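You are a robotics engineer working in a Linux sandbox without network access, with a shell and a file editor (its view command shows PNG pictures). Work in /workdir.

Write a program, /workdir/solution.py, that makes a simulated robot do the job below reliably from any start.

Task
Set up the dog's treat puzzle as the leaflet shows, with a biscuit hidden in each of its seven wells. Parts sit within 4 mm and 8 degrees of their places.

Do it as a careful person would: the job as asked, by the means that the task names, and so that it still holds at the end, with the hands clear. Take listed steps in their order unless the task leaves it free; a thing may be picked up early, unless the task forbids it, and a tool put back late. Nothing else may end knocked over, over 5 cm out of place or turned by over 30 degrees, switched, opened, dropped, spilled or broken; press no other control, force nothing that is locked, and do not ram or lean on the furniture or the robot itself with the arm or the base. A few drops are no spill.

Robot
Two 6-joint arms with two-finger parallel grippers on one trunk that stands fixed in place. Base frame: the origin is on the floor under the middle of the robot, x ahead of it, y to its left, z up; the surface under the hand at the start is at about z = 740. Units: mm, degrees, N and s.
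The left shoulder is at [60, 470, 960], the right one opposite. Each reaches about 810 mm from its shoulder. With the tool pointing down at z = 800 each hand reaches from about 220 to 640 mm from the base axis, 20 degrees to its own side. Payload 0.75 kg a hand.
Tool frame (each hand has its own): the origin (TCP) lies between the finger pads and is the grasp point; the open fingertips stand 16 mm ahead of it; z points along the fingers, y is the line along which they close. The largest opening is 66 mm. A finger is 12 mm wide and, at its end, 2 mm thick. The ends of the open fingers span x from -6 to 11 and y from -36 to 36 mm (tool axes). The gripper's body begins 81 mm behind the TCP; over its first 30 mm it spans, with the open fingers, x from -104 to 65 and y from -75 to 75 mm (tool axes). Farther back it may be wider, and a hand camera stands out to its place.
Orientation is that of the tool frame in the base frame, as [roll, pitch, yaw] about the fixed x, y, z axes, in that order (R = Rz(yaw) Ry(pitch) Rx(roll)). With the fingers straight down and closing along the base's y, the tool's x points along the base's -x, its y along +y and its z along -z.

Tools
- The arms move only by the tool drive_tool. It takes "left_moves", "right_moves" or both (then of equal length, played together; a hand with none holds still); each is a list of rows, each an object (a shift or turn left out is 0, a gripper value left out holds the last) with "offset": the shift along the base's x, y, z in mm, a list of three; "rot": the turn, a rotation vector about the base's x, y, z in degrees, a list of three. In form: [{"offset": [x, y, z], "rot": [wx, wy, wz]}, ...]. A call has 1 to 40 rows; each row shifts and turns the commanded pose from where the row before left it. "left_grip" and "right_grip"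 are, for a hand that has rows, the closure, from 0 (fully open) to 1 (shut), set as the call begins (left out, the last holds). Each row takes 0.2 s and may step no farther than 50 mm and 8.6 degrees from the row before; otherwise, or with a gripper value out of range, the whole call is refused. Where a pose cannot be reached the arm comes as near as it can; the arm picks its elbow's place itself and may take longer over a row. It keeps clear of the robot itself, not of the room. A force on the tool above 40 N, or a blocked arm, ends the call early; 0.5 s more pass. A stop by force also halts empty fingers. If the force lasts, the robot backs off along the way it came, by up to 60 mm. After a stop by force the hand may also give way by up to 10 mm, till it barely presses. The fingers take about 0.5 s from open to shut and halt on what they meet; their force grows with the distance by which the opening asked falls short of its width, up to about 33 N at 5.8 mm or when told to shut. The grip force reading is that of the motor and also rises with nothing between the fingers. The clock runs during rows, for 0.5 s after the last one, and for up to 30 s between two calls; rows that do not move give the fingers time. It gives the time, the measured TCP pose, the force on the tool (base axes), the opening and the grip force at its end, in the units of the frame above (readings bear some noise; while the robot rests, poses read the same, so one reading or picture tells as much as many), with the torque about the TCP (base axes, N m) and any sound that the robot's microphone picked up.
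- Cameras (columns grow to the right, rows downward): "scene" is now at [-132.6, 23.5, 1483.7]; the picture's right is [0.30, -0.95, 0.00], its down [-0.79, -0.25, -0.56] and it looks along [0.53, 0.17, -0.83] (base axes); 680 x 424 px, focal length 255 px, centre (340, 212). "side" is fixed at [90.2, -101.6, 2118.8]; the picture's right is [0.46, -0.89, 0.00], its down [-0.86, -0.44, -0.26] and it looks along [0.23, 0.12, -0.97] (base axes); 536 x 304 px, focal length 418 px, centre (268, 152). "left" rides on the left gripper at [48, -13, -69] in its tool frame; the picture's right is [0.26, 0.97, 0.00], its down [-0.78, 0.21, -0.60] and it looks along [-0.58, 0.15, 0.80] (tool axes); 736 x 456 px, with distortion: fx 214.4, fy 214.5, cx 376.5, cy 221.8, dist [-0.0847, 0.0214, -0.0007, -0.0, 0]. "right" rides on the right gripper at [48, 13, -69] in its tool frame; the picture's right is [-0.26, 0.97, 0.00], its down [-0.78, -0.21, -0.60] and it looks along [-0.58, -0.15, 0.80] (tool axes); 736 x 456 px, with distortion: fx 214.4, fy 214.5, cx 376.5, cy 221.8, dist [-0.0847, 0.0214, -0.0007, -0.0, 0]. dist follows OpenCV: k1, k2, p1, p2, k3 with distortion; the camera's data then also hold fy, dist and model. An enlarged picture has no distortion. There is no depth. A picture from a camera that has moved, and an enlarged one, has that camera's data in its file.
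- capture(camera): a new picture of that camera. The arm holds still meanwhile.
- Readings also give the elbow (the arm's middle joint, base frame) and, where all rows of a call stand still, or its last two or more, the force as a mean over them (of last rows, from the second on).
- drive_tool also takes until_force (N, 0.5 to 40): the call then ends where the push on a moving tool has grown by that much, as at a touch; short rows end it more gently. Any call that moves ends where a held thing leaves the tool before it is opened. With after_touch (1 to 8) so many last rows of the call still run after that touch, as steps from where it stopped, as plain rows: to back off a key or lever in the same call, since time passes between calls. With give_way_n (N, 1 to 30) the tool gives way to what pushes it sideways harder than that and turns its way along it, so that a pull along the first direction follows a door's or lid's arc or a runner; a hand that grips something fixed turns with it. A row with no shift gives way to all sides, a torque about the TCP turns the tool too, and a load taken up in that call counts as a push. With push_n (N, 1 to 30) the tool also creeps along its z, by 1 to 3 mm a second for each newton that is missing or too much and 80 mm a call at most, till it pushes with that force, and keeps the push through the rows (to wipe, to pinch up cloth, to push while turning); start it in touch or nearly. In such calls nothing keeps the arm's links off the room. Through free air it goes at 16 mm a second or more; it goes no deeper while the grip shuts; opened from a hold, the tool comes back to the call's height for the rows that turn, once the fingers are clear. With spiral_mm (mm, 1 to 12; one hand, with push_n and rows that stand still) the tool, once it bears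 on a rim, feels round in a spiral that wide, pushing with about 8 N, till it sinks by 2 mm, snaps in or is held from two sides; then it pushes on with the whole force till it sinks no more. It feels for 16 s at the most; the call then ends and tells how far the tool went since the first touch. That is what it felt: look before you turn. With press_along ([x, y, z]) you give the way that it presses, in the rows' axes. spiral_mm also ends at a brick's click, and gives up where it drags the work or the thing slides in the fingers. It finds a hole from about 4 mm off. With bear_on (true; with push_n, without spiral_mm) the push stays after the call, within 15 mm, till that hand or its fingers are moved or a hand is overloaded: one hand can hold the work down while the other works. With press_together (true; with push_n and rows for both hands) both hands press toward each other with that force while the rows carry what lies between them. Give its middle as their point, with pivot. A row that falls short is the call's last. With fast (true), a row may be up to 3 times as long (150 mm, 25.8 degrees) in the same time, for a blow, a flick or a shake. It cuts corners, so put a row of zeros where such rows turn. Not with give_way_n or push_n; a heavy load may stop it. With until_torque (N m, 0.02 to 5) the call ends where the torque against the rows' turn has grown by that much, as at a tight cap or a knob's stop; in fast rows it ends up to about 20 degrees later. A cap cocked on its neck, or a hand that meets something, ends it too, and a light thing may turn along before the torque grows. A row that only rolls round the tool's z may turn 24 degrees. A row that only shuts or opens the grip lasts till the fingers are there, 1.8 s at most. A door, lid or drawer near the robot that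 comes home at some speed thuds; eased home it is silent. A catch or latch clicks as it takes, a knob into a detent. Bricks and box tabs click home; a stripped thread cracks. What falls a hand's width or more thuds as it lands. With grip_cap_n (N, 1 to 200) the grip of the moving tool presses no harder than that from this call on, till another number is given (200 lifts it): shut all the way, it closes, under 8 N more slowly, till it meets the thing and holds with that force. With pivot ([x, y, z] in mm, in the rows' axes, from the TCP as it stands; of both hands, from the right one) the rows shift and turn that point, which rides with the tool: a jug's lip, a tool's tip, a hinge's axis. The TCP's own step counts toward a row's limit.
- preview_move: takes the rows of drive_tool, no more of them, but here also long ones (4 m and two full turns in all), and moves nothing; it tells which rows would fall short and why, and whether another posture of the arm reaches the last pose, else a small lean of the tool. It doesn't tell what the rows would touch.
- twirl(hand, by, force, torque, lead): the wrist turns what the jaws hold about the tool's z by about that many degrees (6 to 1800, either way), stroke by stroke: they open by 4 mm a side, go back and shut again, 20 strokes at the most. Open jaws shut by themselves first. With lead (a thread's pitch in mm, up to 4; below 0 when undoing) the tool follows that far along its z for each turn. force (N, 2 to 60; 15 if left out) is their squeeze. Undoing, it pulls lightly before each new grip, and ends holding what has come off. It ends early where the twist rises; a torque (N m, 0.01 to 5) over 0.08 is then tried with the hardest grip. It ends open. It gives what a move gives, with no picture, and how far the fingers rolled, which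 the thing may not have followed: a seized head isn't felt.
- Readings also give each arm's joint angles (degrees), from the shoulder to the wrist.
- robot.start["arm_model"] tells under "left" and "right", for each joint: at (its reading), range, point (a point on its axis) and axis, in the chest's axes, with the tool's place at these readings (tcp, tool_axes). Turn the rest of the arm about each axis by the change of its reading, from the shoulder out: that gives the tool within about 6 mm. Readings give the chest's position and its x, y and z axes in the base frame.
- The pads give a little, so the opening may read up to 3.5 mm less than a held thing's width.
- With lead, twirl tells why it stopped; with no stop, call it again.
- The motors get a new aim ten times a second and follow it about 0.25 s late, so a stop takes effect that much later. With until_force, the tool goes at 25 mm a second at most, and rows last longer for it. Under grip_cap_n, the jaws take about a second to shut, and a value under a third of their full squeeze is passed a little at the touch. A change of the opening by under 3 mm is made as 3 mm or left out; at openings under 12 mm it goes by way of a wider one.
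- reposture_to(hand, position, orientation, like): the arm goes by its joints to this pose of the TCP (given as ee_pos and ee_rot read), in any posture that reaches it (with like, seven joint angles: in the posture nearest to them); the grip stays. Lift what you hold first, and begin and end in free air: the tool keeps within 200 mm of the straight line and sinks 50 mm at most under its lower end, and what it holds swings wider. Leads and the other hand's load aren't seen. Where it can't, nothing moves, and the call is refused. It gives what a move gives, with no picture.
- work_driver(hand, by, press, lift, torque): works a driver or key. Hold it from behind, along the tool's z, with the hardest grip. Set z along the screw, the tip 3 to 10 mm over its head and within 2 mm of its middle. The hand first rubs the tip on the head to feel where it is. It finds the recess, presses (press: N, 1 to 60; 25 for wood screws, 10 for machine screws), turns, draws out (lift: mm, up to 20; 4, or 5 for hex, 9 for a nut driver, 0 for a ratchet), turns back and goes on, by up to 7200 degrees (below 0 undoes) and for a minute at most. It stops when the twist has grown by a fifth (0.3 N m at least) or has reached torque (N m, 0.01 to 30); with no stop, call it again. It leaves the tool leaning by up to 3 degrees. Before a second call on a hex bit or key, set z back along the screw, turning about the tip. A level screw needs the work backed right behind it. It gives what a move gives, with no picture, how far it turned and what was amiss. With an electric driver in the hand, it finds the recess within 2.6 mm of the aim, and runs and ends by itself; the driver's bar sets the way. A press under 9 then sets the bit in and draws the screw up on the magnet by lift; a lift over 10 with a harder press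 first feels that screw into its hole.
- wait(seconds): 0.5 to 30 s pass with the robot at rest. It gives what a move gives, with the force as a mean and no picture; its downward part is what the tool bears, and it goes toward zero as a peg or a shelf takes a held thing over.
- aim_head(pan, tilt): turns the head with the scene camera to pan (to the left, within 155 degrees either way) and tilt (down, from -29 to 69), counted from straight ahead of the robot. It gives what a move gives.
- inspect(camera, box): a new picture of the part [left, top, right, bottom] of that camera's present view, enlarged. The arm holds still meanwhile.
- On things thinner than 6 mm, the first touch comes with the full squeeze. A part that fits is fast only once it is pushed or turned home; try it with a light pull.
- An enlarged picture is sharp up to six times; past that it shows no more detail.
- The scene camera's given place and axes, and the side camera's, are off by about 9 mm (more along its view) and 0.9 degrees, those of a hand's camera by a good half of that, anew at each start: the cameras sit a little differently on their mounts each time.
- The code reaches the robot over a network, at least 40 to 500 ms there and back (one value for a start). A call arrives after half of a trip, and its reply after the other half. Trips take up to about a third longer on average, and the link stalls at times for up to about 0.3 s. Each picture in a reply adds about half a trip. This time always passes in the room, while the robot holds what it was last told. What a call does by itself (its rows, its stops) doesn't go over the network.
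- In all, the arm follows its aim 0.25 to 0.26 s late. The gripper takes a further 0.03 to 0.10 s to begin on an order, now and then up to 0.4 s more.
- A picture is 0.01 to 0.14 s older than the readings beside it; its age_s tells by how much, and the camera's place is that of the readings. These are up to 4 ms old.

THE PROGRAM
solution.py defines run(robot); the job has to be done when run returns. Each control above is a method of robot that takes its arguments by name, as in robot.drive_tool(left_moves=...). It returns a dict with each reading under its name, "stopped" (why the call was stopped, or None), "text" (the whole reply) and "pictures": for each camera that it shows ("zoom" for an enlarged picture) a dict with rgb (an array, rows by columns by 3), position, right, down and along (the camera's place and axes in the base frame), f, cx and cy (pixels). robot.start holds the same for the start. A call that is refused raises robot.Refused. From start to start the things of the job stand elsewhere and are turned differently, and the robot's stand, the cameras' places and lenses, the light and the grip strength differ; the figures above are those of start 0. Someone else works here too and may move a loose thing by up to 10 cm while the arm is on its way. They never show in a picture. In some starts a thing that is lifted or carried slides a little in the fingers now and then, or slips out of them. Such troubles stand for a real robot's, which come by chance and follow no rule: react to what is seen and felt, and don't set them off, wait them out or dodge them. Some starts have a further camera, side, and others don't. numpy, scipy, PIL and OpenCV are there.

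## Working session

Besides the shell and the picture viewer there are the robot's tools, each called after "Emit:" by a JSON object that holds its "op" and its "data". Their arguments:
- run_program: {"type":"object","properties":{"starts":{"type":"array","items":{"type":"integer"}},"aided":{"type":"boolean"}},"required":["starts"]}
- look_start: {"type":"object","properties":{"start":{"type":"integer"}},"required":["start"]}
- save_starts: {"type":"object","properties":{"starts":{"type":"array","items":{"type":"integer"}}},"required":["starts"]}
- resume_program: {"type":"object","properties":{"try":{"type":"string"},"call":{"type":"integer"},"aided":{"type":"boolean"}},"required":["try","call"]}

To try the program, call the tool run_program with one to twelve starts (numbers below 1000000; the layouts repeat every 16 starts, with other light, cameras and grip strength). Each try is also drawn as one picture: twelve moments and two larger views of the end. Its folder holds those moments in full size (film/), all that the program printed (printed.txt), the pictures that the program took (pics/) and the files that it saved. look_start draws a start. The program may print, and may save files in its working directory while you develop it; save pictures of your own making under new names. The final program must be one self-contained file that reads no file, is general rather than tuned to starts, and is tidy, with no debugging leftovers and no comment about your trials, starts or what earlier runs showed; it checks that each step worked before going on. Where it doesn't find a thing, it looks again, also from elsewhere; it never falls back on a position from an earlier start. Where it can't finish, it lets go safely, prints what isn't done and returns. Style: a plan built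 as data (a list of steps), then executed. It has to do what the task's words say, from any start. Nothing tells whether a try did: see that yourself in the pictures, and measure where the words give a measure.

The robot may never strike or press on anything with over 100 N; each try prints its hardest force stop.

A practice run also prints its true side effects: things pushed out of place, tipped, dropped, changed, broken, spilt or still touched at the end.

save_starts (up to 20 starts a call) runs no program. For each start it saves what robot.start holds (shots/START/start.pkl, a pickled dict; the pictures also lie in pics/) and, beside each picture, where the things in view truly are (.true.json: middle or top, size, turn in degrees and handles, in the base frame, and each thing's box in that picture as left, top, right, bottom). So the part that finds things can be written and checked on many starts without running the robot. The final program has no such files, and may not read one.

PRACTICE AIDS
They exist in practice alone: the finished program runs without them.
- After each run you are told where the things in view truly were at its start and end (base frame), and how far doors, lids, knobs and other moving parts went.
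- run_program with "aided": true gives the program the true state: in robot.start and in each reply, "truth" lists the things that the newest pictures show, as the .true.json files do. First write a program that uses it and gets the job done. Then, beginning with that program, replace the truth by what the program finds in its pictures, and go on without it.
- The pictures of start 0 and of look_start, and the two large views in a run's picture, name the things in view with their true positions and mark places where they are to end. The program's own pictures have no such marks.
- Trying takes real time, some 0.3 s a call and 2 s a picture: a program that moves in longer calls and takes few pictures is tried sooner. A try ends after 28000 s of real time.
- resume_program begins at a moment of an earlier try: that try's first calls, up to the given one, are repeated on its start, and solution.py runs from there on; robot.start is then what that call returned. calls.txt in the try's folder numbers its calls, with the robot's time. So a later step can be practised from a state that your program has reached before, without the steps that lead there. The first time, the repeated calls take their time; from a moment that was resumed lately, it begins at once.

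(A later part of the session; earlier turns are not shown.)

View /workdir/pics/m1.png

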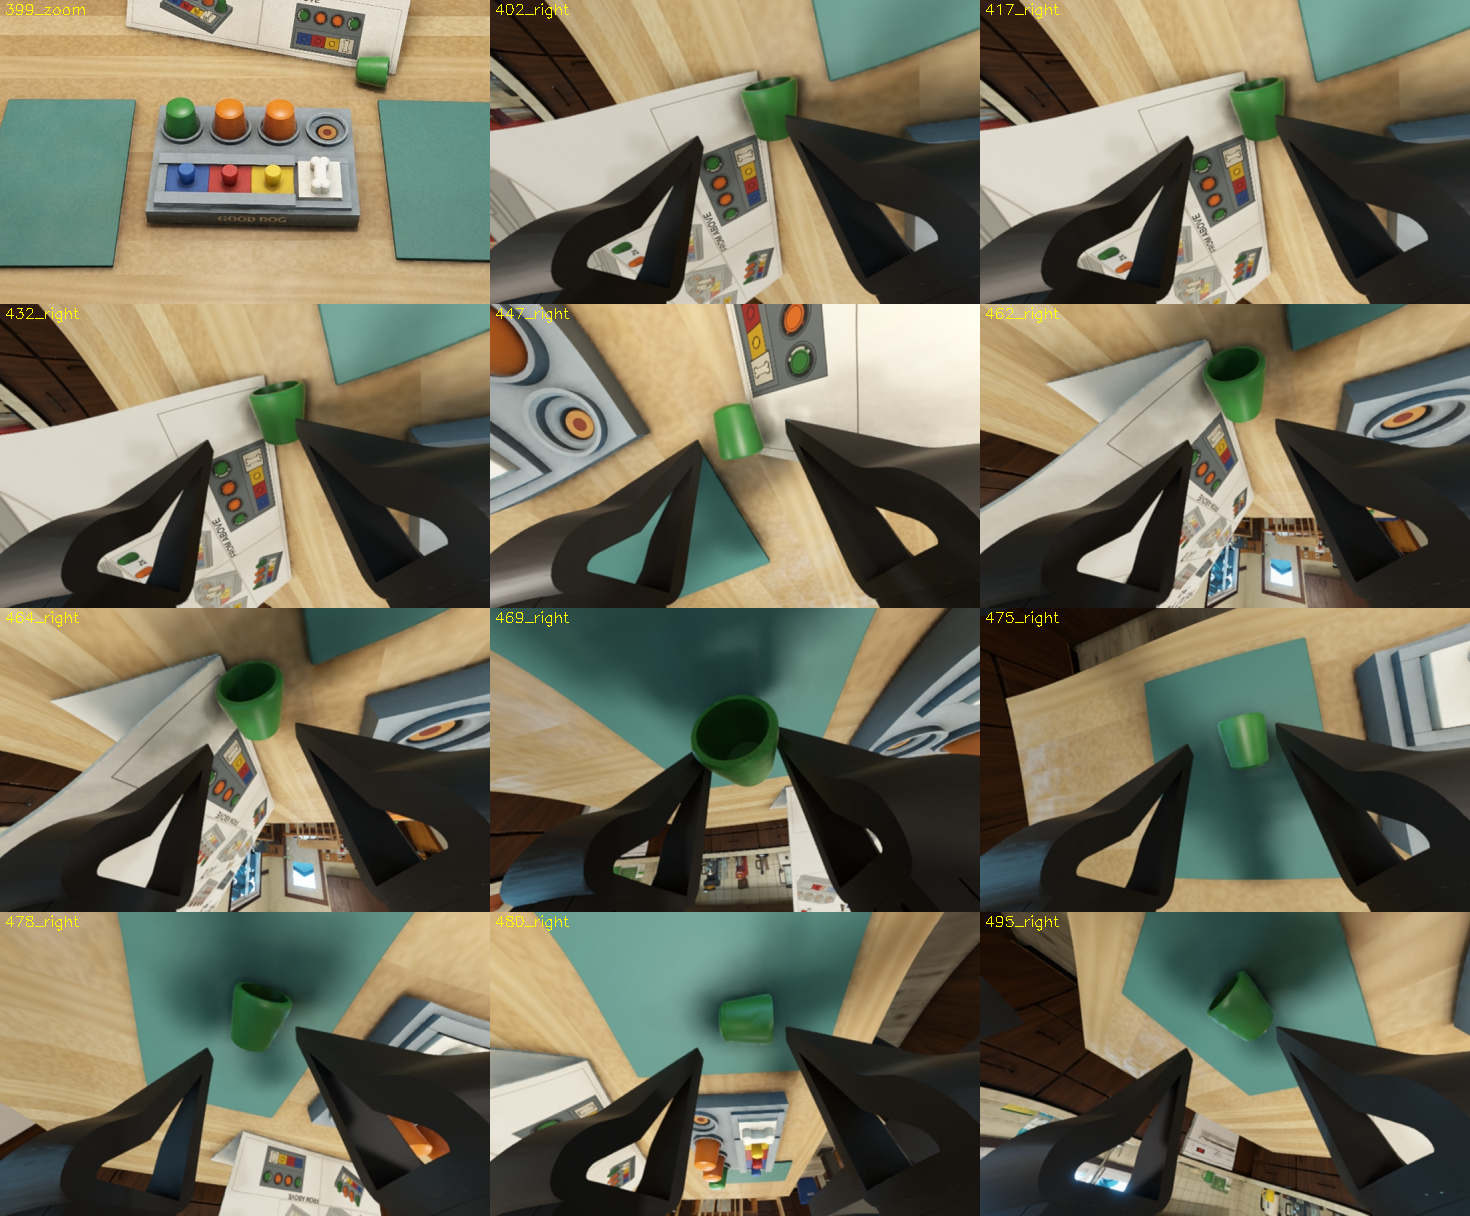

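```bash
cd /workdir; cat src/5*.py
```

```text
# ---------------------------------------------------------------- what lies where

AREA = np.array([[150.0, -820.0], [1000.0, 820.0]])
MAT_HEIGHT = 7.0
STOCK = {"biscuit": 7, "blue": 1, "red": 1, "yellow": 1, "bone": 1, "green": 2, "orange": 2}


def grid(low, high, cell):
    return np.mgrid[low[0]:high[0]:cell, low[1]:high[1]:cell].transpose(1, 2, 0)


def cells(points, cell):
    """Indices of the points in a map of the area."""
    index = np.clip(points[..., :2] - AREA[0] + cell / 2, 0, AREA[1] - AREA[0] - 1) // cell
    return index[..., 0].astype(int), index[..., 1].astype(int)


def footprint(points, cell):
    mask = np.zeros(((AREA[1] - AREA[0]) // cell).astype(int), np.uint8)
    return cv2.fillConvexPoly(mask, cv2.convexHull(np.int32(cells(points, cell)[::-1]).T.copy()), 1) > 0


def at_height(places, z):
    return np.concatenate([places, np.broadcast_to(z, places.shape[:-1])[..., None]], -1)


def peaks(score, apart, least, count):
    """Indices of the highest local maxima."""
    found = np.argwhere((score >= cv2.dilate(score, np.ones((apart, apart)))) & (score > least))
    return distinct(found[np.argsort(-score[tuple(found.T)])], apart / 2, count).astype(int)


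def mean_over(image, rows, columns=None):
    return cv2.blur(np.float32(image), (int(columns or rows) | 1, int(rows) | 1))


@dataclass(eq=False)
class Part:
    kind: str
    pose: np.ndarray
    score: float = 1.0      # how well it fitted when last seen
    seat: np.ndarray = None     # its pose on the board, once it sits there

    def __str__(self):
        return KINDS[self.kind].title

    @property
    def shape(self):
        return KINDS[self.kind].shape

    @property
    def centre(self):
        return apply(self.pose, UP * self.shape.middle)

    @property
    def bottom(self):
        return apply(self.pose, self.shape.points)[:, 2].min()

    @property
    def sunk(self):
        """How far the pose has it in the table, beyond what a fit may be off."""
        return max(TABLE - 4 - self.bottom, 0)

    @property
    def peak(self):
        return max(apply(self.pose, self.shape.points), key=lambda point: point[2])


def laid(shape, place, rotation):
    """The pose of a shape that is turned so, with its middle over the place and its lowest point as high as that."""
    T = pose(place, rotation) @ pose(-UP * shape.middle)
    return raised(T, place[2] - apply(T, shape.points)[..., 2].min())


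class Sheltered:
    """A part's shape without the edges that the board hides."""

    def __init__(self, shape, on_board):
        self.shape, self.on_board = shape, on_board

    def edges(self, eye):
        rows = self.shape.edges(eye)
        if (np.abs(self.on_board[:2, 3]) > np.add(Board.HALF, 80)).any():
            return rows
        return rows[Board.shows(apply(self.on_board, rows[:, :3]) + UP * 0.7, apply(self.on_board, eye))]


class Scene:
    """The board, the parts, the mats and the leaflet, as the cameras have shown them."""

    def __init__(self, rig):
        self.rig = rig
        self.parts = []
        self.casts = {}
        self.leaflet = np.zeros((0, 3))
        self.mats = np.zeros(grid(*AREA, 2).shape[:2], bool)
        self.front = AREA[0, 0]     # of the table
        self.fallen = set()         # the kinds of which a part may have tumbled
        self.failures = []          # poses of a hand in which the present step went wrong

    @property
    def loose(self):
        return [part for part in self.parts if part.seat is None]

    @property
    def placed(self):
        return [part for part in self.parts if part.seat is not None]

    def without(self, part):
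        return [other for other in self.parts if other is not part]

    def follow_board(self):
        for part in self.placed:
            part.pose = self.rig.board @ part.seat

    def view(self, name, picture, gap=None):
        view = View(name, picture, self.casts.get(name, (0, 0)))
        if gap is not None:
            view.blocked = view.silhouette(inv(self.rig.mount(name)), Fingers(gap).solids, picture["f"] / 80)
        return view

    def onto(self, view, points, *images):
        """Whether the points are in sight, and what the images show there."""
        pixels = view.pixels(inv(self.rig.camera(view)), points)
        in_sight = view.inside(pixels, 0) & (sample(np.float32(view.blocked), pixels) < 0.5)
        return [in_sight] + [sample(np.float32(image), pixels) for image in images]

    def hidden_by(self, view, parts, grow=2):
        to_camera, mask = inv(self.rig.camera(view)), np.zeros_like(view.blocked)
        for part in parts:
            if view.inside(view.pixels(to_camera, part.centre), -150):
                mask |= view.silhouette(to_camera @ part.pose, part.shape.solids)
        return grown(mask, grow)

    def sight_fingers(self, view, gap):
        def seen():
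            return inv(self.rig.mount(view.name))

        guess, cov = self.rig.expect(seen)
        fit = Tracker(view, Fingers(gap), Fingers.cues(view)).search(guess, 1.5 * cov + spread(0.1, 0.3))
        if fit.match > 0.7:
            self.rig.learn(seen, fit.pose, fit.cov + spread(0.2, 0.2))
        return fit.match > 0.7

    def sight_board(self, view, doubts=((0.3, 0.1), (8, 3))):
        """The board's pose as the view has it, or None. It may have shifted and turned by each doubt in turn."""
        def seen():
            return inv(self.rig.camera(view)) @ self.rig.board

        self.follow_board()
        tracker = Tracker(view, Board(), Board.cues(view), self.hidden_by(view, self.parts))
        for doubt in doubts:
            self.rig.loosen_board(*doubt)
            guess, cov = self.rig.expect(seen)
            noise = spread(0.05, 0.5)
            if view.name in SHOULDERS:
                noise = spread(0.2, 0.7, inv(guess) @ inv(self.rig.mount(view.name)))
            fit = tracker.search(guess, 1.5 * cov + 3 * noise, 3000)
            if fit.match > 0.5 and fit.count > 80:
                self.rig.learn(seen, fit.pose, fit.cov + noise)
                self.follow_board()
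                if view.name not in self.casts:
                    deck = view.silhouette(fit.pose, [box(125, 83, 26, Board.DECK)]) & ~tracker.blocked
                    self.casts[view.name] = np.median(view.tint[deck], 0)
                return self.rig.camera(view) @ fit.pose
        return None

    def spot_board(self, view):
        """Likely places of the board, as x, y and yaw: cool grey oblongs on the table."""
        found = []
        for yaw in range(-180, 0, 10):
            frame = pose((*AREA.mean(0), TABLE), rot_z(yaw))
            points = apply(frame, at_height(grid((-850, -850), (850, 850), 5), Board.DECK))
            in_sight, tint, grey = self.onto(view, points, view.tint, view.grey)
            in_sight &= ((points[..., :2] > AREA[0]) & (points[..., :2] < AREA[1])).all(2)
            tint = tint - np.median(tint[in_sight], 0) + TINTS["wood"]
            like = in_sight & (np.hypot(tint[..., 0], tint[..., 1]) < 0.16) & (grey > 0.4 * np.median(grey[in_sight]))
            score = 1.6 * mean_over(like, 50, 34) - mean_over(like, 66, 52)
            found += [(score[i, j], *points[i, j, :2], yaw) for i, j in peaks(score, 40, 0.5, 3)]
        return distinct(np.array(sorted(found, reverse=True)).reshape(-1, 4)[:, 1:], 150, 3)

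    def sight_table(self, view):
        """Notes the front edge of the table, the mats and the leaflet."""
        points = at_height(grid(*AREA, 2), TABLE + 3)
        in_sight, wood, mat, grey, light = self.onto(
            view, points, view.coloured(["wood", "biscuit"]), view.coloured(["mat"]), view.coloured(["grey"]), view.grey)
        usual = np.median(light[in_sight & (wood > 0.5)])
        bare = (in_sight & (wood > 0.5) & (light > 0.55 * usual))[:, np.abs(points[0, :, 1]) < 450]
        self.front = points[np.argmax(bare.mean(1) > 0.6), 0, 0]

        def patches(mask, least):
            solid = np.uint8(grown(grown(mask & in_sight, -2), 2))
            contours = cv2.findContours(solid, cv2.RETR_EXTERNAL, cv2.CHAIN_APPROX_SIMPLE)[0]
            return [np.float32(c[:, 0, ::-1] * 2 + AREA[0]) for c in contours if cv2.contourArea(c) * 4 > least]

        self.mats = np.zeros_like(self.mats)
        for patch in patches((mat > 0.5) & (light > 0.4 * usual), 20000):
            self.mats |= footprint(cv2.boxPoints(cv2.minAreaRect(patch)), 2)
        behind = apply(inv(self.rig.board), points)[..., 1] > Board.HALF[1] + 50
        for patch in sorted(patches(behind & (grey > 0.5) & (light > usual), 20000), key=cv2.contourArea)[-1:]:
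            corners = cv2.approxPolyDP(cv2.convexHull(patch), 14, True)[:, 0]
            sides = np.stack([corners, np.roll(corners, -1, 0)], 1)
            foot = at_height(max(sides, key=lambda ends: ends[0, 1] - ends[1, 1]), TABLE)
            along = unit(foot[1] - foot[0])
            foot, back = foot + np.outer((-15, 15), along), np.cross(UP, along)
            self.leaflet = np.vstack([foot, foot + 130 * back + 280 * UP, foot + 200 * back + 280 * UP, foot + 200 * back])

    def on_board(self, points):
        return (np.abs(apply(inv(self.rig.board), points)[..., :2]) < Board.HALF).all(-1)

    def floor(self, shape, places):
        """About the height at which a part would stand at these places."""
        points = at_height(places.reshape(-1, 2), TABLE)
        height, on_board = MAT_HEIGHT * mean_over(self.mats, 11)[cells(points, 2)], self.on_board(points)
        under = apply(inv(self.rig.board), points)[on_board, None] + circle(0, 0, 0, 0.7 * shape.half_width, count=8)[:, :3]
        height[on_board] = Board.height(under[..., 0], under[..., 1]).max(1)
        return TABLE + height.reshape(places.shape[:-1])

    def grounded(self, view, part):
        """A part's distance shows worst, so one that stands flat is moved along the line of sight, nearer to its floor."""
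        off, ray = self.floor(part.shape, part.pose[:2, 3]) - part.pose[2, 3], part.centre - self.rig.camera(view)[:3, 3]
        return pose(0.6 * off * ray / ray[2]) @ part.pose if lean_of(part.pose) < 3 and abs(off) < 5 else part.pose

    def tracker(self, view, kind, guess, others):
        eye = self.rig.camera(view)[:3, 3]
        distance = norm(Part(kind, guess).centre - eye)
        in_front = [other for other in others if norm(other.centre - eye) < distance - 5]
        shape = Sheltered(KINDS[kind].shape, inv(self.rig.board) @ guess)
        return Tracker(view, shape, KINDS[kind].cues(view), self.hidden_by(view, in_front))

    def rate(self, tracker, kind, fit):
        """The part where the fit has it, scored by its edges, its colour and how it stands out all round."""
        view, colour = tracker.view, tracker.cues[COLOUR]
        part = Part(kind, self.rig.camera(view) @ fit.pose, 0.0)
        inside = view.silhouette(fit.pose, part.shape.clear, -1) & ~tracker.blocked
        edges, pixels, normals = tracker.edges(fit.pose)
        aside = normals * (2 + 0.05 * np.sqrt(inside.sum()))
        rim, dot = (edges[:, 6] == cue for cue in (COLOUR, DOT))
        if inside.any() and rim.any():
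            fill = view.coloured(KINDS[kind].tints)[inside].mean()
            stands_out = np.clip((np.median(colour[inside]) - sample(colour, (pixels + aside)[None, rim])) / 0.15, 0, 1).mean()
            likeness = np.sqrt(stands_out) * min(fill / 0.6, 1)
            if dot.any() and not self.on_board(part.centre):    # in the shade only its dot tells a biscuit from the wood
                within, without = sample(tracker.cues[DOT], np.array([pixels - aside, pixels + aside])[:, dot])
                likeness = max(likeness, 0.9 * np.clip((within - without) / 0.3, 0, 1).mean())
            framed = view.inside(view.pixels(fit.pose, part.shape.points)).mean()
            part.score = fit.match * likeness * min(fit.count / 30, framed / 0.8, 1)
        return part

    def track(self, view, kind, guess, cov, others=()):
        """The part as it is seen near a guessed pose."""
        tracker = self.tracker(view, kind, guess, others)
        return self.rate(tracker, kind, tracker.search(inv(self.rig.camera(view)) @ guess, cov, 800))

    def examine(self, view, kind, place, others):
        """The part standing about there, turned any way, flat or on an edge."""
        shape, to_camera = KINDS[kind].shape, inv(self.rig.camera(view))
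        tracker = self.tracker(view, kind, pose(place), others)
        turn, doubt = 12 if shape.period else 0.01, 2.5 if view.name in SHOULDERS else 1.0
        found = []
        for lean, rise, bonus in ((min(200 / shape.radius, 15), 3.0, 0.0), (0.3, doubt, 0.04)):
            fits = [tracker.search(to_camera @ pose(place, rot_z(yaw)), spread((lean, lean, turn), (7, 7, 2)), 800, 3)
                    for yaw in ((0, 30, 60) if shape.period else (0,))]
            best = inv(to_camera) @ max(fits, key=lambda fit: fit.match).pose
            for quarter in (0, 90) if shape.period else (0,):
                flat = pose((*best[:2, 3], place[2]), rot_z(yaw_of(best) + quarter))
                fit = tracker.refine(to_camera @ spun(best, quarter), to_camera @ flat,
                                     spread((lean, lean, turn), (8, 8, rise)), (3, 2, 1.5, 1, 0.8, 0.8))
                found.append((fit.match + bonus - 0.04 * Part(kind, inv(to_camera) @ fit.pose).sunk, fit))
        return self.rate(tracker, kind, max(found, key=lambda pair: pair[0])[1])

    def examine_tumbled(self, view, kind, place, others, rests, doubt):
        """The part lying about there in one of these ways."""
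        shape = KINDS[kind].shape

        def near(place, rotation, turn, shift):
            guess = laid(shape, at_height(place[:2], self.floor(shape, place[:2])), rotation)
            part = self.track(view, kind, guess, spread(turn, (shift, shift, 4), pose(UP * shape.middle, rotation.T)), others)
            part.score /= 1 + (min(abs(lean - lean_of(part.pose)) for lean, _ in rests) / 25) ** 2 + part.sunk / 12
            return part

        found = [near(place, rot_z(fall) @ rot_y(lean) @ rot_z(-azimuth), (7, 7, 12), doubt)
                 for lean, azimuth in rests for fall in range(0, 360 if lean < 180 else shape.period or 1, 30)]
        for share in (0.7, 0.3):
            best = sorted(found, key=lambda part: -part.score)[:4]
            found = [near(part.centre, part.pose[:3, :3], 5, share * doubt) for part in best]
        return max(found, key=lambda part: part.score)

    def find(self, view, low, high):
        """The loose parts that the view shows within these bounds."""
        places = at_height(grid(low, high, 10), TABLE)
        places = places[self.onto(view, places)[0]][:, :2]
        if not len(places):
            return []
        places = grid(places.min(0) - 50, places.max(0) + 50, 2)
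        found, placed = [], self.placed
        to_camera = inv(self.rig.camera(view))
        taken = self.hidden_by(view, placed) | view.silhouette(to_camera, [self.leaflet])
        board = view.silhouette(to_camera @ self.rig.board, [box(*Board.HALF, 0, Board.LIP)], 2)
        for name, kind in KINDS.items():
            size, floor = kind.shape.half_width, self.floor(kind.shape, places)
            in_sight, fill, colour = self.onto(view, at_height(places, floor + kind.shape.middle),
                                               view.coloured(kind.tints) & ~taken, kind.cues(view)[COLOUR])
            inner, outer = (mean_over(colour * in_sight, k * size) / (mean_over(in_sight, k * size) + 1e-3) for k in (0.7, 2))
            score = mean_over(fill * in_sight, 0.7 * size) * np.tanh((inner - outer) / 0.3)
            score *= ((places > low) & (places < high)).all(2)
            for i, j in peaks(np.float32(score), int(1.6 * size), 0.08 if view.name in SHOULDERS else 0.15, STOCK[name] + 4):
                place = np.r_[places[i, j], floor[i, j]]
                found.append(self.examine(view, name, place, placed))
                if name in self.fallen and found[-1].score < 0.72:
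                    other = self.examine_tumbled(view, name, place, placed, kind.shape.rests, 10)
                    if other.score > max(found[-1].score + 0.1, 0.68 if view.name in SHOULDERS else 0.55):
                        found[-1] = other
                if kind.pale and self.onto(view, found[-1].centre[None, None], board)[1] > 0.5:
                    found[-1].score *= 0.6
        return [part for part in found if part.score > 0.45]

    def add(self, found):
        """Takes in sightings, the best first, unless their place is taken or all of their kind are known."""
        for part in sorted(found, key=lambda part: -part.score):
            if sum(other.kind == part.kind for other in self.parts) < STOCK[part.kind] and not any(
                    norm((other.centre - part.centre)[:2]) < 0.7 * (other.shape.half_width + part.shape.half_width)
                    for other in self.loose):
                self.parts.append(part)

    def update(self, found, wanted):
        """Takes in sightings from nearby. Tells whether the wanted part was among them."""
        stale = self.loose
        for reach in (25, 130):
            for part in sorted(found, key=lambda part: -part.score):
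                like = [old for old in stale if old.kind == part.kind and norm(old.centre - part.centre) < reach]
                if like and (reach == 25 or wanted in like):
                    old = min(like, key=lambda old: norm(old.centre - part.centre)) if reach == 25 else wanted
                    if old is wanted or part.score > 0.6:
                        old.pose, old.score = part.pose, part.score
                    stale.remove(old)
                    found = [other for other in found if norm(other.centre - part.centre) > 15]
        self.add([part for part in found if part.score > 0.6])
        return wanted not in stale
```

```bash
cd /workdir; cat src/20_shapes.py src/30_vision.py src/45_rig.py
```

```text
# ---------------------------------------------------------------- the things' shapes
# An edge point is a row: place (3), direction (3, anticlockwise round what it
# bounds as the camera sees it) and the number of the cue in which it shows.

COLOUR, LIGHT, CREASE, DOT = range(4)    # a crease shows as a step in light either way


def segment(a, b, cue, spacing=3.0):
    a, b = np.array(a, float), np.array(b, float)
    count = max(int(round(norm(b - a) / spacing)), 1)
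    places = a + (np.arange(count)[:, None] + 0.5) / count * (b - a)
    return np.c_[places, np.tile(unit(b - a), (count, 1)), np.full(count, cue)]


def chain(corners, z, cue, spacing=3.0):
    return np.vstack([segment((*a, z), (*b, z), cue, spacing) for a, b in zip(corners, corners[1:])])


def circle(x, y, z, radius, cue=0, count=40, hole=False):
    angle = (np.arange(count) + 0.5) / count * 2 * np.pi
    out = np.c_[np.cos(angle), np.sin(angle), np.zeros(count)]
    return np.c_[(x, y, z) + radius * out, np.cross(UP, out) * (-1 if hole else 1), np.full(count, cue)]


def turned(profile, x=0.0, y=0.0, count=40):
    """The corners of a round convex solid from its (radius, height) profile."""
    return np.vstack([circle(x, y, z, radius, count=count)[:, :3] for radius, z in profile])


def box(half_x, half_y, low, high, bevel=0.0):
    signs = np.array(list(itertools.product((-1, 1), repeat=3)))
    half = np.array([half_x, half_y, (high - low) / 2])
    return np.vstack([signs * (half - bevel * (1 - axis)) for axis in np.eye(3)]) + UP * (high + low) / 2


class Board:
    """The puzzle board: x runs along the track to its open end, y from the track to the ringed wells."""

    HALF = (130.0, 88.0)
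    DECK, WALL, LIP, RING, WELL_FLOOR = 27.0, 33.9, 37.9, 34.4, 9.7
    TRACK_Y, RING_Y = -43.0, 46.0
    TRACK_WELLS = [(x, -43.0) for x in (-81.0, -27.0, 27.0)]
    RING_WELLS = [(x, 46.0) for x in (-96.0, -32.0, 32.0, 96.0)]
    INNER, OUTER, LIP_END, LIP_GAP = (108.4, 29.0), (119.7, 38.8), 51.8, 22.1
    ENTRY = (80.3, -43.0)

    def __init__(self):
        (x, y), (xi, yi), (xo, yo), end, gap = self.HALF, self.INNER, self.OUTER, self.LIP_END, self.LIP_GAP
        track = [chain([(-xo, gap), (end, gap), (end, yo), (-xo, yo), (-xo, gap)], self.LIP, LIGHT),
                 chain([(-xo, -yo), (end, -yo), (end, -gap), (-xo, -gap), (-xo, -yo)], self.LIP, LIGHT),
                 chain([(end, -yo), (xo, -yo), (xo, yo), (end, yo)], self.WALL, LIGHT),
                 chain([(end, yi), (xi, yi), (xi, -yi), (end, -yi)], self.WALL, LIGHT),
                 chain([(-xo, gap), (-xo, -gap)], self.WALL, LIGHT),
                 chain([(-xi, -gap), (-xi, gap)], self.WALL, LIGHT)]
        rows = [np.vstack(track) + np.r_[0, self.TRACK_Y, np.zeros(5)],
                chain([(-x, -y), (x, -y), (x, y), (-x, y), (-x, -y)], self.DECK, COLOUR, 4.0)]
        for well in self.TRACK_WELLS + self.RING_WELLS:
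            rows += [circle(*well, self.DECK - 2, 14.4, LIGHT, 30, hole=True),
                     circle(*well, self.WELL_FLOOR, 14.4, LIGHT, 16)]
        for well in self.RING_WELLS:
            rows += [circle(*well, self.RING, 28.0, LIGHT, 48),
                     circle(*well, self.RING, 24.8, LIGHT, 24, hole=True),
                     circle(*well, self.RING - 2.8, 23.0, LIGHT, 36, hole=True)]
        self.rows, self.eye, self.in_sight = np.vstack(rows), np.zeros(3), None
        self.solids = [box(*self.HALF, 0, self.LIP)]

    @classmethod
    def height(cls, x, y):
        off = np.abs(y - cls.TRACK_Y)
        z = np.where((np.abs(x) < cls.HALF[0]) & (np.abs(y) < cls.HALF[1]), cls.DECK, 0.0)
        frame = (np.abs(x) < cls.OUTER[0]) & (off < cls.OUTER[1])
        z = np.where(frame & ((np.abs(x) > cls.INNER[0]) | (off > cls.INNER[1])), cls.WALL, z)
        z = np.where(frame & (x < cls.LIP_END) & (off > cls.LIP_GAP), cls.LIP, z)
        to_track = np.hypot(x + 27 - 54 * np.clip(np.round((x + 27) / 54), -1, 1), off)
        to_ring = np.hypot(x - 32 - 64 * np.clip(np.round((x - 32) / 64), -2, 1), y - cls.RING_Y)
        to_well = np.minimum(to_track, to_ring)
        z = np.where(to_well < 16.4, np.where(to_well < 14.4, cls.WELL_FLOOR, cls.DECK - 16.4 + to_well), z)
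        return np.where((to_ring > 23) & (to_ring < 28), cls.RING - 1.55 * np.clip(24.8 - to_ring, 0, None), z)

    @classmethod
    def shows(cls, points, eye):
        """Which of the points the board itself does not hide from the eye."""
        reach = np.r_[np.arange(1.5, 30, 1.5), np.arange(30, 110, 3.0)]
        ray = points[:, None] + unit(eye - points)[:, None] * reach[:, None]
        return (cls.height(ray[..., 0], ray[..., 1]) < ray[..., 2] + 0.3).all(1)

    def edges(self, eye):
        if self.in_sight is None or norm(eye - self.eye) > 0.03 * norm(eye):
            self.eye, self.in_sight = eye, self.rows[self.shows(self.rows[:, :3], eye)]
        return self.in_sight

    @staticmethod
    def cues(view):
        return [-view.tint.sum(2) / 1.4, view.light]


def outline(solids, eye, spacing):
    """Edge points on the outline of some convex solids, as the eye sees them."""
    to_middle = solids[0].mean(0) - eye
    ahead = unit(to_middle)
    right = unit(np.cross(ahead, np.eye(3)[np.abs(ahead).argmin()]))
    axes = np.array([right, np.cross(ahead, right), ahead]).T

    def flat(points):
        local = (points - eye) @ axes
        return local[:, :2] / np.maximum(local[:, 2:], 1) * norm(to_middle)

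    rims = [solid[cv2.convexHull(np.float32(flat(solid)), clockwise=True, returnPoints=False)[:, 0]]
            for solid in solids]
    rows = []
    for rim in rims:
        sides = np.roll(rim, -1, 0) - rim
        ends = np.cumsum(np.linalg.norm(sides, axis=1))
        at = np.arange(0.5 * spacing, ends[-1], spacing)
        j = np.searchsorted(ends, at)
        places = rim[j] + sides[j] - unit(sides[j]) * (ends[j] - at)[:, None]
        free = np.ones(len(at), bool)
        for other in (flat(r) for r in rims if r is not rim):
            along, to = unit(np.roll(other, -1, 0) - other), flat(places)[:, None] - other
            free &= (along[:, 0] * to[..., 1] - along[:, 1] * to[..., 0]).max(1) > 0.4
        rows.append(np.c_[places, unit(sides[j]), np.full(len(at), COLOUR)][free])
    return np.vstack(rows)


def slab(x_low, x_high, y_low, y_high, z):
    return np.array([[x, y, z] for x in (x_low, x_high) for y in (y_low, y_high)], float)


class Fingers:
    """Both fingers at an opening, in the tool's axes."""

    END = np.array([3.6, 0.0, 15.0])    # midway between their ends

    def __init__(self, gap):
        root = np.r_[slab(-21.2, 21.5, 5.2, 5.2, -43), slab(-14.0, 20.6, 25.0, 25.0, -43)]
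        tip = np.r_[slab(-1.5, 7.5, 0, 0, 15), slab(-1.5, 8.7, 0.3, 0.3, 15), root]
        ring = circle(20.5, -56.0, 0, 11.5, count=16)[:, [0, 2, 1]]
        knuckle = np.r_[root, ring + (0, 6, 0), ring + (0, 28, 0)]
        carriage = np.r_[root, slab(-24, 20, 7, 30, -63), slab(-14, 20, 8, 40, -86)]
        self.solids = [(solid + (0, gap / 2, 0)) * (1, side, 1) for solid in (tip, knuckle, carriage) for side in (-1, 1)]

    def edges(self, eye):
        rows = outline(self.solids[:2], eye, 1.0)
        return rows[rows[:, 2] > -29]

    @staticmethod
    def cues(view):
        return [-view.grey / 150]


class Shape:
    """A loose part as a few convex solids, standing on z = 0."""

    def __init__(self, solids, rests, period=0, marks=(), shaded=0.0):
        self.solids, self.points = solids, np.vstack(solids)
        self.rests = rests      # how it comes to rest when it tumbles: its lean, and the azimuth that it fell towards
        self.period = period    # it looks the same after a turn by so many degrees; 0 if it is round
        self.marks = np.vstack([np.zeros((0, 7)), *marks])     # edges on its top and its underside
        self.clear = [solid[solid[:, 2] >= shaded] for solid in solids]     # from afar, what is lower is lost in shade
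        self.radius, self.height = np.hypot(*self.points[:, :2].T).max(), self.points[:, 2].max()
        self.half_width, self.middle = self.points[:, 0].max(), self.clear[0][:, 2].mean()
        self.tipping = np.arctan2(self.half_width, self.middle) / DEG

    def edges(self, eye):
        places, along, cue = self.marks[:, :3], self.marks[:, 3:6], self.marks[:, 6]
        to_eye, near = unit(eye - places), norm(eye) < 300
        facing = (np.cross(along, UP) * to_eye).sum(1) > 0.1
        shown = (to_eye[:, 2] * np.where(places[:, 2] > 0, 1, -1) > 0.15) & ((cue == DOT) | near & (facing | (cue == LIGHT)))
        return np.vstack([outline(self.solids if near else self.clear, eye, self.radius / 20 + 0.5), self.marks[shown]])


LOBES = list(itertools.product((-5.0, 5.0), (-17.0, 17.0)))
LOBE_TOPS = np.vstack([circle(*lobe, 28.1, 5, CREASE, 12, far_half) for lobe in LOBES for far_half in (False, True)])
BISCUIT = Shape([turned([(12, 0), (13, 1.4), (13, 13.5), (11.9, 14.9)])], [(90, 0)],
                marks=[circle(0, 0, 15.1, 5.8, DOT, 32), circle(0, 0, 14.9, 11.9, CREASE, 40)])
CUP = Shape([turned([(22, 0), (22.2, 4), (18, 41.2), (6, 45)])], [(96, 0), (180, 0)],
            marks=[circle(0, 0, 41.2, 18, CREASE, 60), circle(0, 0, 0, 18.5, LIGHT, 60)])
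COVER = Shape([box(26.5, 28, 0, 4.5, 0.8), turned([(10, 4.5), (10, 25.6), (8.6, 27)], count=24)],
              [(128, 0), (127, 90), (180, 0)], 180,
              [circle(0, 0, 26.5, 9.4, CREASE, 40, far_half) for far_half in (False, True)])
BONE = Shape([box(26.5, 28, 0, 12.1, 0.8), box(6, 17, 12, 27, 2)]
             + [turned([(7, 12), (7, 26), (5, 28.1)], *lobe, 16) for lobe in LOBES], [(134, 0), (106, 90), (180, 0)], 180,
             [LOBE_TOPS[np.abs(LOBE_TOPS[:, 0]) > 3.5]], shaded=11)

# Tints are log ratios of red to green and of green to blue, against the board's grey.
TINTS = {"wood": (0.21, 0.31), "mat": (-0.3, 0.07), "grey": (0.03, 0.03), "biscuit": (0.37, 0.54), "dot": (0.62, 0.24),
         "orange": (0.66, 0.9), "deep orange": (0.72, 1.3), "yellow": (0.15, 0.85), "deep yellow": (0.25, 1.3),
         "red": (1.0, 0.15), "green": (-0.52, 0.7), "blue": (-0.25, -0.38)}


@dataclass
class Kind:
    title: str
    shape: Shape
    tints: tuple        # the names of those that it shows
    pure: tuple         # the tint that its outline is measured against
    pale: float = 0.0   # how much its brightness counts as well

    def cues(self, view):
        colour = self.pale * np.log(view.grey + 12) - np.hypot(*(view.tint - np.float32(self.pure)).transpose(2, 0, 1))
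        return [colour, view.light, view.light, view.tint[..., 0] - view.tint[..., 1]]


KINDS = {"biscuit": Kind("biscuit", BISCUIT, ("biscuit", "dot"), (0.6, 0.9)),
         "blue": Kind("blue cover", COVER, ("blue",), (-0.5, -0.9)),
         "red": Kind("red cover", COVER, ("red", "dot"), (1.6, 0.15)),
         "yellow": Kind("yellow cover", COVER, ("yellow", "deep yellow"), (0.2, 2.1)),
         "bone": Kind("bone block", BONE, ("grey",), (0.08, 0.08), 0.4),
         "green": Kind("green cup", CUP, ("green",), (-0.9, 1.0)),
         "orange": Kind("orange cup", CUP, ("orange", "deep orange"), (0.9, 1.4))}


# ---------------------------------------------------------------- fitting shapes to pictures


def project(lens, points):
    """Pixels of points given in the camera's axes."""
    depth = np.maximum(points[..., 2], 1e-3)
    x, y = points[..., 0] / depth, points[..., 1] / depth
    if lens.get("dist") is not None:
        k1, k2, p1, p2, k3 = lens["dist"]
        r2 = np.minimum(x * x + y * y, 9.0)
        gain = 1 + r2 * (k1 + r2 * (k2 + r2 * k3))
        x, y = (x * gain + 2 * p1 * x * y + p2 * (r2 + 2 * x * x),
                y * gain + 2 * p2 * x * y + p1 * (r2 + 2 * y * y))
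    pixels = np.stack([lens["f"] * x + lens["cx"], lens.get("fy", lens["f"]) * y + lens["cy"]], -1)
    return np.clip(pixels - 0.5, -1e4, 1e4)


def sample(image, pixels):
    pixels = pixels.astype(np.float32)
    return cv2.remap(image, pixels[..., 0], pixels[..., 1], cv2.INTER_LINEAR,
                     borderMode=cv2.BORDER_REPLICATE)


class View:
    """A picture with its lens, the pose given for its camera and what is known to block it."""

    def __init__(self, name, picture, cast=(0, 0)):
        self.name, self.lens = name, picture
        self.rgb = picture["rgb"]
        self.size = np.array(self.rgb.shape[1::-1])
        axes = np.array([picture["right"], picture["down"], picture["along"]]).T
        self.given = pose(picture["position"], Rotation.from_matrix(axes).as_matrix())
        r, g, b = np.log(np.float32(self.rgb) + 12).transpose(2, 0, 1)
        self.grey = cv2.GaussianBlur(np.float32(self.rgb).mean(2), (0, 0), 0.8)
        self.light = (self.grey + 12) / (cv2.GaussianBlur(self.grey, (0, 0), 7) + 12)
        self.tint = cv2.GaussianBlur(np.dstack([r - g, g - b]), (0, 0), 0.9) - np.float32(cast)
        self.blocked = np.zeros(self.light.shape, bool)

    @cached_property
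    def labels(self):
        return np.argmin([np.square(self.tint - np.float32(tint)).sum(2) for tint in TINTS.values()], 0)

    def coloured(self, names):
        return np.isin(self.labels, [list(TINTS).index(name) for name in names])

    def pixels(self, T, points):
        """Pixels of a thing's points; T is its pose in the camera's axes."""
        return project(self.lens, apply(T, points))

    def inside(self, pixels, margin=3):
        return ((pixels > margin) & (pixels < self.size - 1 - margin)).all(-1)

    def silhouette(self, T, solids, grow=0):
        mask = np.zeros(self.light.shape, np.uint8)
        for solid in solids:
            points = apply(T, solid)
            points = points[points[:, 2] > 4]
            if len(points) < 3:
                continue
            corners = points[cv2.convexHull(np.float32(points[:, :2] / points[:, 2:]), returnPoints=False)[:, 0]]
            steps = np.linspace(0, 1, 6, endpoint=False)[:, None]
            rim = corners[:, None] + steps * (np.roll(corners, -1, 0) - corners)[:, None]
            polygon = np.round(project(self.lens, rim.reshape(-1, 3))).astype(np.int32)
            cv2.fillPoly(mask, [polygon], 1)
        return grown(mask, grow)


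def grown(mask, pixels):
    """The mask grown by so many pixels, or shrunk if they are below 0."""
    size = 2 * abs(int(round(pixels))) + 1
    change = cv2.dilate if pixels > 0 else cv2.erode
    return change(mask.astype(np.uint8), cv2.getStructuringElement(cv2.MORPH_ELLIPSE, (size, size))) > 0


@dataclass
class Fit:
    pose: np.ndarray    # of the thing, in the camera's axes
    cov: np.ndarray
    match: float        # share of the edges in sight that were found
    count: int          # edge points in sight


class Tracker:
    """Fits a shape's edges to a view. Each edge names a cue: a picture that is higher on its inner side."""

    BINS = 12

    def __init__(self, view, shape, cues, blocked=None):
        self.view, self.shape = view, shape
        self.cues = [np.float32(c) for c in cues]
        self.blocked = view.blocked if blocked is None else view.blocked | blocked

    def edges(self, T):
        """The edge points in sight, with their pixels and outward normals."""
        edges = self.shape.edges(inv(T)[:3, 3])
        pixels, normals = self.normals(T, edges)
        keep = self.view.inside(pixels) & (apply(T, edges[:, :3])[:, 2] > 10)
        keep[keep] = ~self.blocked[pixels[keep, 1].astype(int), pixels[keep, 0].astype(int)]
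        return edges[keep], pixels[keep], normals[keep]

    def normals(self, T, edges):
        pixels = self.view.pixels(T, edges[:, :3])
        along = unit(self.view.pixels(T, edges[:, :3] + 0.2 * edges[:, 3:6]) - pixels)
        return pixels, np.c_[-along[:, 1], along[:, 0]]

    def steps(self, edges, pixels, normals, window):
        """For each edge point: how far along its normal the likeliest step lies, and how clear it is."""
        s = np.arange(-2.5 * window - 1, 2.5 * window + 1.01, 0.5)
        drop = np.zeros((len(edges), len(s) - 2), np.float32)
        along = np.c_[normals[:, 1], -normals[:, 0]]
        for k, cue in enumerate(self.cues):
            mine = edges[:, 6] == k
            for side in (-1.5, 0, 1.5) if mine.any() else ():
                line = sample(cue, (pixels + side * along)[mine, None] + normals[mine, None] * s[:, None])
                drop[mine] += (line[:, :-2] - line[:, 2:]) / 3
        drop = np.where(edges[:, 6:] == CREASE, np.abs(drop), drop)
        s, mid = s[2:-2], drop[:, 1:-1]
        peak = (mid >= drop[:, :-2]) & (mid > drop[:, 2:]) & (mid > 0.012)
        merit = np.where(peak, np.sqrt(np.clip(mid, 0, 0.15)) * np.exp(-0.5 * (s / window) ** 2), 0)
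        rows, j = np.arange(len(edges)), merit.argmax(1)
        a, b, c = drop[rows, j], drop[rows, j + 1], drop[rows, j + 2]
        offsets = s[j] + np.clip(0.25 * (a - c) / np.minimum(a - 2 * b + c, -1e-9), -0.5, 0.5)
        return offsets, np.where(merit.max(1) > 0, np.clip(b / 0.05, 0, 1), 0)

    def refine(self, T, guess, cov, windows=(3, 2, 1.5, 1, 1)):
        """Robust Gauss-Newton from T, with a prior of that covariance round the guess."""
        prior = np.linalg.inv(cov)
        nudges = np.diag([1e-4] * 3 + [1e-2] * 3)
        for window in windows:
            edges, pixels, normals = self.edges(T)
            if len(edges) < 12:
                return Fit(T, cov, 0.0, 0)
            offsets, clear = self.steps(edges, pixels, normals, window)
            J = np.array([((self.view.pixels(T @ motion(d), edges[:, :3]) - pixels) * normals).sum(1) / d.sum()
                          for d in nudges]).T
            away, x = motion_of(inv(guess) @ T), np.zeros(6)
            for scale in (1.0, 0.6, 0.4, 0.4):
                w = clear / (1 + ((offsets - J @ x) / (scale * window)) ** 2) / (1.5 * window) ** 2
                information = (J.T * w) @ J + prior
                x = np.linalg.solve(information, (J.T * w) @ offsets - prior @ away)
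            T = T @ motion(x)
        found = clear * np.exp(-0.5 * ((offsets - J @ x) / (0.9 * window)) ** 2)
        return Fit(T, np.linalg.inv(information), float(found.mean()), len(edges))

    def fields(self, box, shrink):
        """Thin edges of each cue within the box, sorted by direction."""
        fields = []
        for number, cue in enumerate(self.cues):
            cue = cv2.resize(cue[box], None, fx=1 / shrink, fy=1 / shrink, interpolation=cv2.INTER_AREA)
            gx, gy = (-cv2.Sobel(cue, cv2.CV_32F, *order) / 8 for order in ((1, 0), (0, 1)))
            size = np.hypot(gx, gy) + 1e-9
            grid, step = np.dstack(np.mgrid[:cue.shape[0], :cue.shape[1]][::-1]), np.dstack([gx, gy]) / size[..., None]
            ridge = (size >= sample(size, grid + step)) & (size > sample(size, grid - step))
            strength = ridge * np.clip((size - 0.008) / 0.04, 0, 1)
            turn = np.arctan2(gy, gx) / (2 * np.pi) * self.BINS
            period = self.BINS / 2 if number == CREASE else self.BINS
            fields += [np.float32(strength * np.clip(1.5 - abs(wrap(turn - k, period)), 0, 1)) for k in range(self.BINS)]
        return fields

    def search(self, guess, cov, tries=1500, keep=4):
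        """A coarse search over the prior, narrowing round the best poses; they are then refined."""
        rng = np.random.default_rng(0)
        edges, pixels, normals = self.edges(guess)
        if len(edges) < 12:
            return Fit(guess, cov, 0.0, 0)
        edges = edges[rng.permutation(len(edges))[:220]]
        pixels, normals = self.normals(guess, edges)
        root = np.linalg.cholesky(cov)

        def cast(z):
            x = z @ root.T
            R = guess[:3, :3] @ Rotation.from_rotvec(x[:, :3]).as_matrix()
            return project(self.view.lens, edges[:, :3] @ R.transpose(0, 2, 1) + apply(guess, x[:, 3:])[:, None])

        z = rng.normal(size=(tries, 6))
        reach = np.median(np.linalg.norm(cast(z[:100]) - pixels, axis=2))
        low = np.clip(pixels.min(0) - 3 * reach - 8, 0, None).astype(int)
        high = np.minimum(pixels.max(0) + 3 * reach + 8, self.view.size).astype(int)
        shrink = 2 if reach > 8 else 1
        fields = self.fields(np.s_[low[1]:high[1], low[0]:high[0]], shrink)
        layer = (edges[:, 6] * self.BINS + np.round(
            np.arctan2(normals[:, 1], normals[:, 0]) / (2 * np.pi) * self.BINS) % self.BINS).astype(int)
        for level, width in enumerate((0.5, 0.35, 0.25, 0.17, 0.11, 0.07)):
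            if level % 2 == 0:
                blur = max(0.6 * width * reach / shrink, 1.0)
                near = np.array([np.minimum(cv2.GaussianBlur(f, (0, 0), blur) * 2.5 * blur, 1) for f in fields])
                near[:, [0, -1]] = near[:, :, [0, -1]] = 0
            at = np.clip(((cast(z) + 0.5 - low) / shrink).astype(int), 0, np.array(near.shape[:0:-1]) - 1)
            merit = near[layer, at[..., 1], at[..., 0]].mean(1) - 0.003 * (z * z).sum(1)
            ranked = z[np.argsort(-merit)]
            best = distinct(ranked[:400], 1.6 * width + 0.3, 30 - 4 * level)
            z = np.r_[best, best[rng.integers(len(best), size=tries)] + 0.8 * width * rng.normal(size=(tries, 6))]
        fits = [self.refine(guess @ motion(root @ b), guess, cov) for b in best[:keep]]
        return max(fits, key=lambda fit: fit.match)


def distinct(ranked, apart, count):
    """The first few rows that lie apart from all those before them."""
    kept = []
    while len(ranked) and len(kept) < count:
        kept.append(ranked[0])
        ranked = ranked[np.linalg.norm(ranked - ranked[0], axis=1) > apart]
    return np.array(kept)


class Rig:
    """A Kalman filter for the board's place and the errors of the joints' readings and the cameras' mounts."""

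    BOARD = np.s_[0:3]
    MOUNT = {"scene": np.s_[3:9], "left": np.s_[9:15], "right": np.s_[15:21]}
    JOINTS = {"left": np.s_[21:27], "right": np.s_[27:33]}

    def __init__(self, start):
        self.x = np.zeros(33)
        hand_mount, hand_joints = [0.5, 0.5, 0.5, 3, 3, 9], [0.9, 0.9, 1.3, 2, 2, 2]
        self.P = np.diag(np.r_[500, 500, 90, 0.9, 0.9, 0.9, 7, 7, 18, hand_mount, hand_mount, hand_joints, hand_joints] ** 2)
        self.mounts = {side: inv(read_pose(start, side)) @ View(side, start["pictures"][side]).given for side in SHOULDERS}

    @property
    def board(self):
        x, y, yaw = self.x[self.BOARD]
        return pose((x, y, TABLE), rot_z(yaw))

    def suppose_board(self, x, y, yaw):
        self.x[self.BOARD], self.P[self.BOARD], self.P[:, self.BOARD] = (x, y, yaw), 0, 0
        self.loosen_board(10, 5)

    def loosen_board(self, shift, turn):
        self.P[self.BOARD, self.BOARD] += np.diag([shift, shift, turn]) ** 2

    def error(self, name):
        return motion(self.x[self.MOUNT[name]] * np.repeat([DEG, 1], 3))

    def mount(self, side):
        return self.mounts[side] @ self.error(side)

    def tool(self, side, read):
        return forward(side, joints(side, read) + self.x[self.JOINTS[side]])

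    def camera(self, view):
        if view.name not in SHOULDERS:
            return view.given @ self.error(view.name)
        return self.tool(view.name, view.given @ inv(self.mounts[view.name])) @ self.mount(view.name)

    def slope(self, seen):
        """What the function gives now, a pose, and how that moves with the state."""
        x, T = self.x, seen()
        columns = []
        for step in np.eye(len(x)) * 0.01:
            self.x = x + step
            columns.append(motion_of(inv(T) @ seen()) / 0.01)
        self.x = x
        return T, np.array(columns).T

    def expect(self, seen):
        T, H = self.slope(seen)
        return T, H @ self.P @ H.T

    def learn(self, seen, measured, noise):
        x = self.x
        for _ in range(3):
            T, H = self.slope(seen)
            gain = self.P @ H.T @ np.linalg.inv(H @ self.P @ H.T + noise)
            self.x = x + gain @ (motion_of(inv(T) @ measured) + H @ (self.x - x))
        self.P = self.P - gain @ H @ self.P
        self.P = (self.P + self.P.T) / 2
```

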